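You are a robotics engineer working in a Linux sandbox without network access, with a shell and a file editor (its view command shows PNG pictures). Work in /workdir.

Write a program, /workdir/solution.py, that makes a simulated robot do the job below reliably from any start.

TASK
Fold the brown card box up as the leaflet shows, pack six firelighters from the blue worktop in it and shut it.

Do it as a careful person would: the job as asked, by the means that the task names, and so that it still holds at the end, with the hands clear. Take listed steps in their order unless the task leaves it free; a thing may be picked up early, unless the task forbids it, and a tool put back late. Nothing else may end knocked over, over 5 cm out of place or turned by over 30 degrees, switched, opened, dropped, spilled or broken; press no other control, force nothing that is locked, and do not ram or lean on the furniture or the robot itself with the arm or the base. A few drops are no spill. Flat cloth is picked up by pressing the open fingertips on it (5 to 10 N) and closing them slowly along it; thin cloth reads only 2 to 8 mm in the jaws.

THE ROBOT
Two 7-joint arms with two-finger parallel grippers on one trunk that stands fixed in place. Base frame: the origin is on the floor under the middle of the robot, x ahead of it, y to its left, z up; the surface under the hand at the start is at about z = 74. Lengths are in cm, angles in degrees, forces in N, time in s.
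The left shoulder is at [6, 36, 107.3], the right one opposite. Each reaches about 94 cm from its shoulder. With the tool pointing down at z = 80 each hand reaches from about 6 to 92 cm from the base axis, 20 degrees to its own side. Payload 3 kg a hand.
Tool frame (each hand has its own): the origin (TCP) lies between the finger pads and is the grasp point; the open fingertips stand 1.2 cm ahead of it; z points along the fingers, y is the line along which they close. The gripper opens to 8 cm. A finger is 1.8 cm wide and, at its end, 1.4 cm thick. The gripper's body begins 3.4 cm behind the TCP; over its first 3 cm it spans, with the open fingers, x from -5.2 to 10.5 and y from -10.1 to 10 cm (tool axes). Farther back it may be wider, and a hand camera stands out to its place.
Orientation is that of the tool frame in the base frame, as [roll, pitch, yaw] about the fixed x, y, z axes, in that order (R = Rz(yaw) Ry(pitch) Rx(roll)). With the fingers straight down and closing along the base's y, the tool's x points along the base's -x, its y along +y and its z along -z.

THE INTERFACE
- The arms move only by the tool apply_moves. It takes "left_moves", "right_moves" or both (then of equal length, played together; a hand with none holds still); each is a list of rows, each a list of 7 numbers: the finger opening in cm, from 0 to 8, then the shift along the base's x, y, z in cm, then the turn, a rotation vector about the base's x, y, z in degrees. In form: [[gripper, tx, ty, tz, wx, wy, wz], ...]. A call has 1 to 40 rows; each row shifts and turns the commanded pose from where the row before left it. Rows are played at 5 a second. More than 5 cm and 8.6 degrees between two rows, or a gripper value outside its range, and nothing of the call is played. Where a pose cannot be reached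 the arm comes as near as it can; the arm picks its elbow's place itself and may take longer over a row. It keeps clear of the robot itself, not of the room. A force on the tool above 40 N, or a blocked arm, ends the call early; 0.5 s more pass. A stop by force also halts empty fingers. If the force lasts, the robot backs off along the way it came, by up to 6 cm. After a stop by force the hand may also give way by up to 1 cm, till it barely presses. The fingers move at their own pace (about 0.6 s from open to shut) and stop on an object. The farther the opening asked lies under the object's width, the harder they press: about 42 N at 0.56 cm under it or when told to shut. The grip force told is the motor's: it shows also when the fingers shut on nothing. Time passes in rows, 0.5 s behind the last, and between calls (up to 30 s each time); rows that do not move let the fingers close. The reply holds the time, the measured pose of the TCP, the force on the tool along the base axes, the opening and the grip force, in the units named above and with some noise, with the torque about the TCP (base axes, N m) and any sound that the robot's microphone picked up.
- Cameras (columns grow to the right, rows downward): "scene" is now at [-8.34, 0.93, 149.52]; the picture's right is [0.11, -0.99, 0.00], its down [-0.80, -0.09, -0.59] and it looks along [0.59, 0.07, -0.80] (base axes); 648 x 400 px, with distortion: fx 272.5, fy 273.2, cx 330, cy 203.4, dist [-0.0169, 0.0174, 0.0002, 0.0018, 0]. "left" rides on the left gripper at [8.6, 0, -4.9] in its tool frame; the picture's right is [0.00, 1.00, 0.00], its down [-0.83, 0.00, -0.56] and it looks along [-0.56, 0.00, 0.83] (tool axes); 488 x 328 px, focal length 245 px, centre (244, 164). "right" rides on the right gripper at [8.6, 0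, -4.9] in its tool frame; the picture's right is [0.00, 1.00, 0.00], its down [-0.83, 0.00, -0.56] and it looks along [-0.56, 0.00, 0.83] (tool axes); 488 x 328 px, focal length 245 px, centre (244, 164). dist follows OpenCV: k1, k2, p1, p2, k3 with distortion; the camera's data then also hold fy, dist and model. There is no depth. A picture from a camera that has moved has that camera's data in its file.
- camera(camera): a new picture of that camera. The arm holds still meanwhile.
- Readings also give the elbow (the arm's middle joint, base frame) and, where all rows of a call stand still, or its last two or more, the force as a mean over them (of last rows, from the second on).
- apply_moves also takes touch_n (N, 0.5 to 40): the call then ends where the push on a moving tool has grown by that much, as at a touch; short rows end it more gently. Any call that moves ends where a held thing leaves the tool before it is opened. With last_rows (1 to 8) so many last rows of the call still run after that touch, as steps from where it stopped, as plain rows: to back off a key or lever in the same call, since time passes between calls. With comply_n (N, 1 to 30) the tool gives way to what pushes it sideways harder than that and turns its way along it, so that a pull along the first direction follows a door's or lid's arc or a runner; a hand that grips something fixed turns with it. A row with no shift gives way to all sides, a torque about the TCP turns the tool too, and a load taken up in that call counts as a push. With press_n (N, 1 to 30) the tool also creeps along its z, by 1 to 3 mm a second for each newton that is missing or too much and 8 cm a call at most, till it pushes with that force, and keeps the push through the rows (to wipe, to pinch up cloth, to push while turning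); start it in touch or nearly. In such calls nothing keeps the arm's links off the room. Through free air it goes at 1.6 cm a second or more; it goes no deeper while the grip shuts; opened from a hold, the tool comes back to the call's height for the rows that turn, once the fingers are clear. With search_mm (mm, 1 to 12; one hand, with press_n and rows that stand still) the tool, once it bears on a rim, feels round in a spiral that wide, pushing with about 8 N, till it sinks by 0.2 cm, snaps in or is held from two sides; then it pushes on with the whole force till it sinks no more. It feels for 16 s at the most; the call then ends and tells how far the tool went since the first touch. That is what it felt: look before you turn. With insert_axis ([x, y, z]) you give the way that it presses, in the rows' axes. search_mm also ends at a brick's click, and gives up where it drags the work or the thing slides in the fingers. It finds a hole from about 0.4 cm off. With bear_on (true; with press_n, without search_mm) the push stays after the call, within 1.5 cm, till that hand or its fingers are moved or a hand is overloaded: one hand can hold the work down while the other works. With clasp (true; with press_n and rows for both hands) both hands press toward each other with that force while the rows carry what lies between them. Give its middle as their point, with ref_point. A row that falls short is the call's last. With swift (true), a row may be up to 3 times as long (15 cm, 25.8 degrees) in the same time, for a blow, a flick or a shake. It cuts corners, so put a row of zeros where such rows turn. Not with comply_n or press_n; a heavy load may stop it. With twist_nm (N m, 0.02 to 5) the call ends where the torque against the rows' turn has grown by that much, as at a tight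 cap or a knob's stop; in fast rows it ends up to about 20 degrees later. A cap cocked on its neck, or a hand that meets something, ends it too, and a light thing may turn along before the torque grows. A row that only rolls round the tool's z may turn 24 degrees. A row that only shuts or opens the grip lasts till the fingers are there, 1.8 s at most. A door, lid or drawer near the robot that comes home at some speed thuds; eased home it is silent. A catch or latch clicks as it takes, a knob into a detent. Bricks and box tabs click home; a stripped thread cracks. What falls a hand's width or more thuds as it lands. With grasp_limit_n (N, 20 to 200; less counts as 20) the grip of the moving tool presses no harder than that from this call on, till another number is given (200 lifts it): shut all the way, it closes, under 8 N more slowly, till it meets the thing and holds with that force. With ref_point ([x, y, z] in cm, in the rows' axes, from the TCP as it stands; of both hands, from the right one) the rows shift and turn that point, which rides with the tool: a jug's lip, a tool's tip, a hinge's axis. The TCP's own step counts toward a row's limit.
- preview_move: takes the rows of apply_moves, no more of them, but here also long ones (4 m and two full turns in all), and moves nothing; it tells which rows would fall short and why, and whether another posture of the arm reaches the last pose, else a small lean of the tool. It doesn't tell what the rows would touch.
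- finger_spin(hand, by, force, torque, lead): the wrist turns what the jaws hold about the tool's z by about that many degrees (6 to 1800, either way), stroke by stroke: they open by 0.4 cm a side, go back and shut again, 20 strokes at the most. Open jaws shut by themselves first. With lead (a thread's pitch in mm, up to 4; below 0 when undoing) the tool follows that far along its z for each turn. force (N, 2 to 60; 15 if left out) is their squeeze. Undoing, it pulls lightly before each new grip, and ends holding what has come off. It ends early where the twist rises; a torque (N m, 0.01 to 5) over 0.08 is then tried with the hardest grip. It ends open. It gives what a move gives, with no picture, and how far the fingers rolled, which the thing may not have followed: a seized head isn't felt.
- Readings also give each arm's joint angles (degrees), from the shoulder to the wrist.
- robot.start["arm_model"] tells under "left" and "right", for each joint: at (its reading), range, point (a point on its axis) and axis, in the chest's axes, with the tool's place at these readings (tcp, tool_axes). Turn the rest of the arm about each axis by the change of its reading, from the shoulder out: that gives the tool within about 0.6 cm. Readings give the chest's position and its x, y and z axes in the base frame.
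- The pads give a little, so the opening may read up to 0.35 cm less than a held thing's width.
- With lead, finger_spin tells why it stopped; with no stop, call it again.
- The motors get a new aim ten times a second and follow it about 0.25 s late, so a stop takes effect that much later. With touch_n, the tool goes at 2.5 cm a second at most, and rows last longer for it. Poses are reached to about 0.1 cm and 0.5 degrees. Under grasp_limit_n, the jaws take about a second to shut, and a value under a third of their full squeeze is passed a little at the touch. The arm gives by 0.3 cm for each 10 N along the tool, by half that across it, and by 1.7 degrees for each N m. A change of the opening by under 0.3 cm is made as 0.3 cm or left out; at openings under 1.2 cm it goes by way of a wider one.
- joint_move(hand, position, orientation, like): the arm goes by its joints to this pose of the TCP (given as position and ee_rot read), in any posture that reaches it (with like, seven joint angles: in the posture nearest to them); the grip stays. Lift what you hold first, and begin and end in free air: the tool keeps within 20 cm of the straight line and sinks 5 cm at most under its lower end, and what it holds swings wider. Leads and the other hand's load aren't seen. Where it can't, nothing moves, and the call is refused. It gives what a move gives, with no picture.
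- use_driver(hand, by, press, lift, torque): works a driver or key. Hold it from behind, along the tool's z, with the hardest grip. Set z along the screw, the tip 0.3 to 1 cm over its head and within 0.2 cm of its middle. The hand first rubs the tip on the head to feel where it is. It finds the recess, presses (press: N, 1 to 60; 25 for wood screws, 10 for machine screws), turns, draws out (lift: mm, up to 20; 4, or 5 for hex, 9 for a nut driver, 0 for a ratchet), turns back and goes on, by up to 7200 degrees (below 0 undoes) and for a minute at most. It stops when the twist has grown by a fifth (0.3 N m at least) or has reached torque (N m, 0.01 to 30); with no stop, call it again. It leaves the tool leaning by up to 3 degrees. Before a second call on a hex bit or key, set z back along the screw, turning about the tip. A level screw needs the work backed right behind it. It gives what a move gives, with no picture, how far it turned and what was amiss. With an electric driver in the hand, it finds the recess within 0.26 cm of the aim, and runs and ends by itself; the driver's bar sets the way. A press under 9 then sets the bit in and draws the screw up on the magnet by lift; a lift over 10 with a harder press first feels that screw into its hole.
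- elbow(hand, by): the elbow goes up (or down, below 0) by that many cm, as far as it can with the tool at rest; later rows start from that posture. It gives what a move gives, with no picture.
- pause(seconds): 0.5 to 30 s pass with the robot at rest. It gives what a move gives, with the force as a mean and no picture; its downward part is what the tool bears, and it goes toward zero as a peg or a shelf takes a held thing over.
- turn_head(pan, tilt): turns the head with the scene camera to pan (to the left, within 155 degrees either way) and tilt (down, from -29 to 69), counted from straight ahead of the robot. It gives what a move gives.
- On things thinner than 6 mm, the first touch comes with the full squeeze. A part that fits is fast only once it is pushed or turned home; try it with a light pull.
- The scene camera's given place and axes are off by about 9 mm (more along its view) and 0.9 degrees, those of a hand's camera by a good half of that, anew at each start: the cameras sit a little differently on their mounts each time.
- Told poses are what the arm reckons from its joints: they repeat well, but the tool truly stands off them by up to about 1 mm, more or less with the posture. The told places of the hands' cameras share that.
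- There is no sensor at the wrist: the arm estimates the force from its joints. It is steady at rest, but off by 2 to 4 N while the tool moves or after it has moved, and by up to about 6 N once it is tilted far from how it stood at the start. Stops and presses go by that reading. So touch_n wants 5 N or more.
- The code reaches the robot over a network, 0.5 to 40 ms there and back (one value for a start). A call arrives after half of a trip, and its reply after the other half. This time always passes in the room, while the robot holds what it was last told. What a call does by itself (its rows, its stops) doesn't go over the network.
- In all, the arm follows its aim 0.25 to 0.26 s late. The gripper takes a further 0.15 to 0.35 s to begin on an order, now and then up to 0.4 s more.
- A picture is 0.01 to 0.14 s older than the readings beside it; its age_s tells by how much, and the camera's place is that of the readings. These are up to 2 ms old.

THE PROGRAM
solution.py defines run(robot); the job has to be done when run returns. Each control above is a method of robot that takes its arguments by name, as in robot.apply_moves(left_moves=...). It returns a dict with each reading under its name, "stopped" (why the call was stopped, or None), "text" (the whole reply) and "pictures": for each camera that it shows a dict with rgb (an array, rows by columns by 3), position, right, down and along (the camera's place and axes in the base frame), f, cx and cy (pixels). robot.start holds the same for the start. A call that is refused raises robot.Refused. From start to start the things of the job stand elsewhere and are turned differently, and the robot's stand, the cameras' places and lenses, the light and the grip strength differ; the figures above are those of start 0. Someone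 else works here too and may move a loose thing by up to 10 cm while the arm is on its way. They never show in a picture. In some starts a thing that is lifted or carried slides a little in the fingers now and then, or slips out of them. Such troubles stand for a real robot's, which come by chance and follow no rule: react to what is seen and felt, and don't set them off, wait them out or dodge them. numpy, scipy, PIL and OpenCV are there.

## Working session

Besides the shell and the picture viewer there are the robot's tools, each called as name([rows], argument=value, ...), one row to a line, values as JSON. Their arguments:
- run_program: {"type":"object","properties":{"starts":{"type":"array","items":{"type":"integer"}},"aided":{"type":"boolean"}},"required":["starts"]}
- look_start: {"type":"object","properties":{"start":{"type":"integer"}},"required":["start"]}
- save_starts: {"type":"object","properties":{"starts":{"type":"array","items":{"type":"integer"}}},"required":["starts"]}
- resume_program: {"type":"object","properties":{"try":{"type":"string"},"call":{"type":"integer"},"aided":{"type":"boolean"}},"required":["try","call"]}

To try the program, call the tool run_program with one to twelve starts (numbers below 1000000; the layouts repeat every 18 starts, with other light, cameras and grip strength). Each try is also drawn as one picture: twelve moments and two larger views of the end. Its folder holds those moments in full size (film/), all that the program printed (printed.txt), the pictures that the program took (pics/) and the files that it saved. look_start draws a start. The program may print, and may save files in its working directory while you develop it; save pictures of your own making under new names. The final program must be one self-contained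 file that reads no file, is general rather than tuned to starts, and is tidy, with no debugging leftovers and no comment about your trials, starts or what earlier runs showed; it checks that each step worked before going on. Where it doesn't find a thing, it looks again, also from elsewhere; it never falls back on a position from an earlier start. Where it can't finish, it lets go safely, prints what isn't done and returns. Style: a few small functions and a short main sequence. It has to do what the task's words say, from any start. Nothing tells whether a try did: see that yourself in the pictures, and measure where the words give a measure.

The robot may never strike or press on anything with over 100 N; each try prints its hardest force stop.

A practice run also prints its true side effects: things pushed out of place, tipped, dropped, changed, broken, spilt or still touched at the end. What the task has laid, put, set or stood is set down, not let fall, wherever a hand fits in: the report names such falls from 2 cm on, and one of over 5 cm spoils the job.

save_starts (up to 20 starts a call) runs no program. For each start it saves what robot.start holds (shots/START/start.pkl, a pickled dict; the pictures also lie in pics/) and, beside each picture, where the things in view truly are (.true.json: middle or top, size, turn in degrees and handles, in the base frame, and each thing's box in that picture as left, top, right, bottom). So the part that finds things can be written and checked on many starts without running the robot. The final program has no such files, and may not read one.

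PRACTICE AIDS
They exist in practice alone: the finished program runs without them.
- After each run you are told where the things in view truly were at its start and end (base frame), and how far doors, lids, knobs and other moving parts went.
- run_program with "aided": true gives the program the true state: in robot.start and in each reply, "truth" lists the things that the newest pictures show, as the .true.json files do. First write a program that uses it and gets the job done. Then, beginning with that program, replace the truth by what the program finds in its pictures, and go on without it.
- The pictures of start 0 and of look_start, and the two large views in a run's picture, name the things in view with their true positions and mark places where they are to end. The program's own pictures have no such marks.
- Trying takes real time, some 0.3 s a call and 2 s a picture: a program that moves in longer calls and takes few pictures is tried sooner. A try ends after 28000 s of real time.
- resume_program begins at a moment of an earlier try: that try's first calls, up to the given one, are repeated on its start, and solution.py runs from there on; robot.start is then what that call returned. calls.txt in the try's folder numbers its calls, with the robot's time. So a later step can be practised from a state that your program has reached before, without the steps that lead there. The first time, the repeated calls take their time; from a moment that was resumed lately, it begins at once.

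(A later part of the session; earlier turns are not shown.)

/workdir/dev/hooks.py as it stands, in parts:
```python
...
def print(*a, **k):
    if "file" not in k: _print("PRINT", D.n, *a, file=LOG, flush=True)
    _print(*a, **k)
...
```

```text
truly, at the start (base frame, cm): brown card box middle [51.5, 1.6, 74.1], turned -101.0 degrees; firelighter middle [66.8, 17.7, 75.3], turned 21.0 degrees; brown card box inside top [51.7, 1.6, 74.3], turned -101.0 degrees; firelighter middle [56.6, -24.5, 75.3], turned 129.0 degrees; firelighter middle [47.6, -28.9, 75.3], turned 96.0 degrees; firelighter middle [38.1, 23.3, 75.3], turned -6.0 degrees; firelighter middle [45.9, 21.9, 75.3], turned -106.0 degrees; firelighter middle [36.9, -24.3, 75.3], turned 97.0 degrees; brown card box right lid wing middle [67.2, -11.8, 74.1], turned to 0.0 degrees (shut 90.0, open 0.0); brown card box right back ear middle [58.3, -11.0, 74.1], turned to 0.0 degrees (shut 90.0, open 0.0); brown card box left back ear middle [62.5, 10.8, 74.1], turned to 0.0 degrees (shut 90.0, open 0.0); brown card box left side middle [53.7, 12.5, 74.1], turned to 0.0 degrees (shut 90.0, open 0.0); brown card box left lid wing middle [71.1, 8.1, 74.1], turned to 0.0 degrees (shut 90.0, open 0.0); brown card box right side middle [49.4, -9.3, 74.1], turned to 0.0 degrees (shut 90.0, open 0.0); brown card box lid middle [68.9, -1.8, 74.1], turned to 0.0 degrees (shut 90.0, open 0.0); brown card box lid flap middle [76.9, -3.4, 74.1], turned to 0.0 degrees (shut 90.0, open 0.0)
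truly, at the end (base frame, cm): brown card box inside top [44.7, 6.2, 74.3], turned 179.0 degrees; brown card box wall top middle [44.8, 13.2, 78.1], turned to 86.4 degrees (shut 90.0, open 0.0); brown card box front wall middle [44.8, 13.5, 76.1], turned to 89.2 degrees (shut 90.0, open 0.0); brown card box inner wall middle [44.8, 12.8, 76.2], turned to 92.6 degrees (shut 90.0, open 0.0); brown card box lid flap middle [44.8, 12.4, 76.6], turned to 86.3 degrees (shut 90.0, open 0.0); brown card box lid middle [44.7, 5.6, 78.1], turned to 92.8 degrees (shut 90.0, open 0.0); brown card box left side middle [53.9, 6.2, 76.1], turned to 89.3 degrees (shut 90.0, open 0.0); brown card box right lid wing middle [36.2, 6.0, 76.7], turned to 94.7 degrees (shut 90.0, open 0.0); brown card box right side middle [35.6, 6.5, 76.1], turned to 89.0 degrees (shut 90.0, open 0.0)
truly, parts that move: brown card box right lid wing turns from 90 (shut) to 0 (open) degrees: 0 at the start, 0 to 159.9 on the way, 94.7 at the end; brown card box right back ear turns from 90 (shut) to 0 (open) degrees: 0 at the start, -32.9 to 139.4 on the way, 89.2 at the end; brown card box left back ear turns from 90 (shut) to 0 (open) degrees: 0 at the start, -28.3 to 140.1 on the way, 89.2 at the end; brown card box left side turns from 90 (shut) to 0 (open) degrees: 0 at the start, -0.6 to 148.2 on the way, 89.3 at the end; brown card box left lid wing turns from 90 (shut) to 0 (open) degrees: 0 at the start, 0 to 155.1 on the way, 90.2 at the end; brown card box right side turns from 90 (shut) to 0 (open) degrees: 0 at the start, 0 to 149.3 on the way, 89 at the end; brown card box lid turns from 90 (shut) to 0 (open) degrees: 0 at the start, -0.6 to 92.8 on the way, 92.8 at the end; brown card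 box lid flap turns from 90 (shut) to 0 (open) degrees: 0 at the start, 0 to 116.7 on the way, 86.3 at the end
raising the left side: stopped in row 1 (right hand): the force on the tool passed its limit at 40 N (the readings are from after the stop); the commanded pose is now the measured one
raising the right side: stopped in row 1 (right hand): the force on the tool passed its limit at 40 N (the readings are from after the stop); the commanded pose is now the measured one
raising the flap: stopped in row 1 (right hand): the force on the tool passed its limit at 40 N (the readings are from after the stop); the commanded pose is now the measured one
The box is folded, packed and shut.

start 155: the program ran to its end; ended at 1732 s after 895 calls; force stops 2, the hardest at 40 N; side effects: none; picture: runs/087_start155/film.png
truly, at the start (base frame, cm): brown card box middle [53.4, -3.1, 74.1], turned -94.0 degrees; firelighter middle [52.0, 16.4, 75.3], turned -101.0 degrees; brown card box inside top [53.5, -3.1, 74.3], turned -94.0 degrees; firelighter middle [56.8, -39.9, 75.3], turned 70.0 degrees; firelighter middle [57.3, 26.7, 75.3], turned -15.0 degrees; firelighter middle [53.0, -25.2, 75.3], turned 50.0 degrees; firelighter middle [59.1, 17.8, 75.3], turned 7.0 degrees; firelighter middle [66.7, -20.6, 75.3], turned 137.0 degrees; brown card box left side middle [54.2, 8.0, 74.1], turned to 0.0 degrees (shut 90.0, open 0.0); brown card box left back ear middle [63.2, 7.3, 74.1], turned to 0.0 degrees (shut 90.0, open 0.0); brown card box left front ear middle [45.0, 8.6, 74.1], turned to 0.0 degrees (shut 90.0, open 0.0); brown card box right side middle [52.5, -14.2, 74.1], turned to 0.0 degrees (shut 90.0, open 0.0); brown card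 box right front ear middle [43.3, -13.5, 74.1], turned to 0.0 degrees (shut 90.0, open 0.0); brown card box left lid wing middle [72.0, 5.7, 74.1], turned to 0.0 degrees (shut 90.0, open 0.0); brown card box right back ear middle [61.6, -14.8, 74.1], turned to 0.0 degrees (shut 90.0, open 0.0); brown card box back wall middle [62.5, -3.8, 74.1], turned to -0.0 degrees (shut 90.0, open 0.0)
truly, at the end (base frame, cm): brown card box inside top [48.9, 6.3, 74.3], turned 180.0 degrees; brown card box wall top middle [48.9, 13.3, 78.1], turned to 85.5 degrees (shut 90.0, open 0.0); brown card box front wall middle [48.9, 13.6, 76.1], turned to 89.2 degrees (shut 90.0, open 0.0); brown card box lid flap middle [48.9, 12.5, 76.8], turned to 86.7 degrees (shut 90.0, open 0.0); brown card box inner wall middle [48.9, 12.9, 76.2], turned to 93.4 degrees (shut 90.0, open 0.0); brown card box lid middle [48.9, 5.7, 78.2], turned to 92.2 degrees (shut 90.0, open 0.0); brown card box left side middle [58.0, 6.4, 76.1], turned to 90.5 degrees (shut 90.0, open 0.0); brown card box right lid wing middle [40.3, 6.0, 76.7], turned to 93.2 degrees (shut 90.0, open 0.0); brown card box right side middle [39.7, 6.5, 76.1], turned to 88.9 degrees (shut 90.0, open 0.0)
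truly, parts that move: brown card box left side turns from 90 (shut) to 0 (open) degrees: 0 at the start, 0 to 151.6 on the way, 90.5 at the end; brown card box left back ear turns from 90 (shut) to 0 (open) degrees: 0 at the start, -41.2 to 138.8 on the way, 89.3 at the end; brown card box left front ear turns from 90 (shut) to 0 (open) degrees: 0 at the start, -40.7 to 139.4 on the way, 89.5 at the end; brown card box right side turns from 90 (shut) to 0 (open) degrees: 0 at the start, 0 to 146.6 on the way, 88.9 at the end; brown card box right front ear turns from 90 (shut) to 0 (open) degrees: 0 at the start, -24.4 to 140.7 on the way, 89.5 at the end; brown card box left lid wing turns from 90 (shut) to 0 (open) degrees: 0 at the start, 0 to 157.8 on the way, 90 at the end; brown card box right back ear turns from 90 (shut) to 0 (open) degrees: 0 at the start, -24.9 to 138 on the way, 89.2 at the end; brown card box back wall turns from 90 (shut) to 0 (open) degrees: -0 at the start, -0.5 to 90.6 on the way, 86.6 at the end
moving the box: stopped in row 36 (right hand): the force on the tool passed its limit at 40 N (the readings are from after the stop); the commanded pose is now the measured one
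raising the right side: stopped in row 1 (right hand): the force on the tool passed its limit at 40 N (the readings are from after the stop); the commanded pose is now the measured one
lifting the front wall: stopped in row 1 (right hand): the held thing left the tool; the commanded pose is now the measured one
The box is folded, packed and shut.
```

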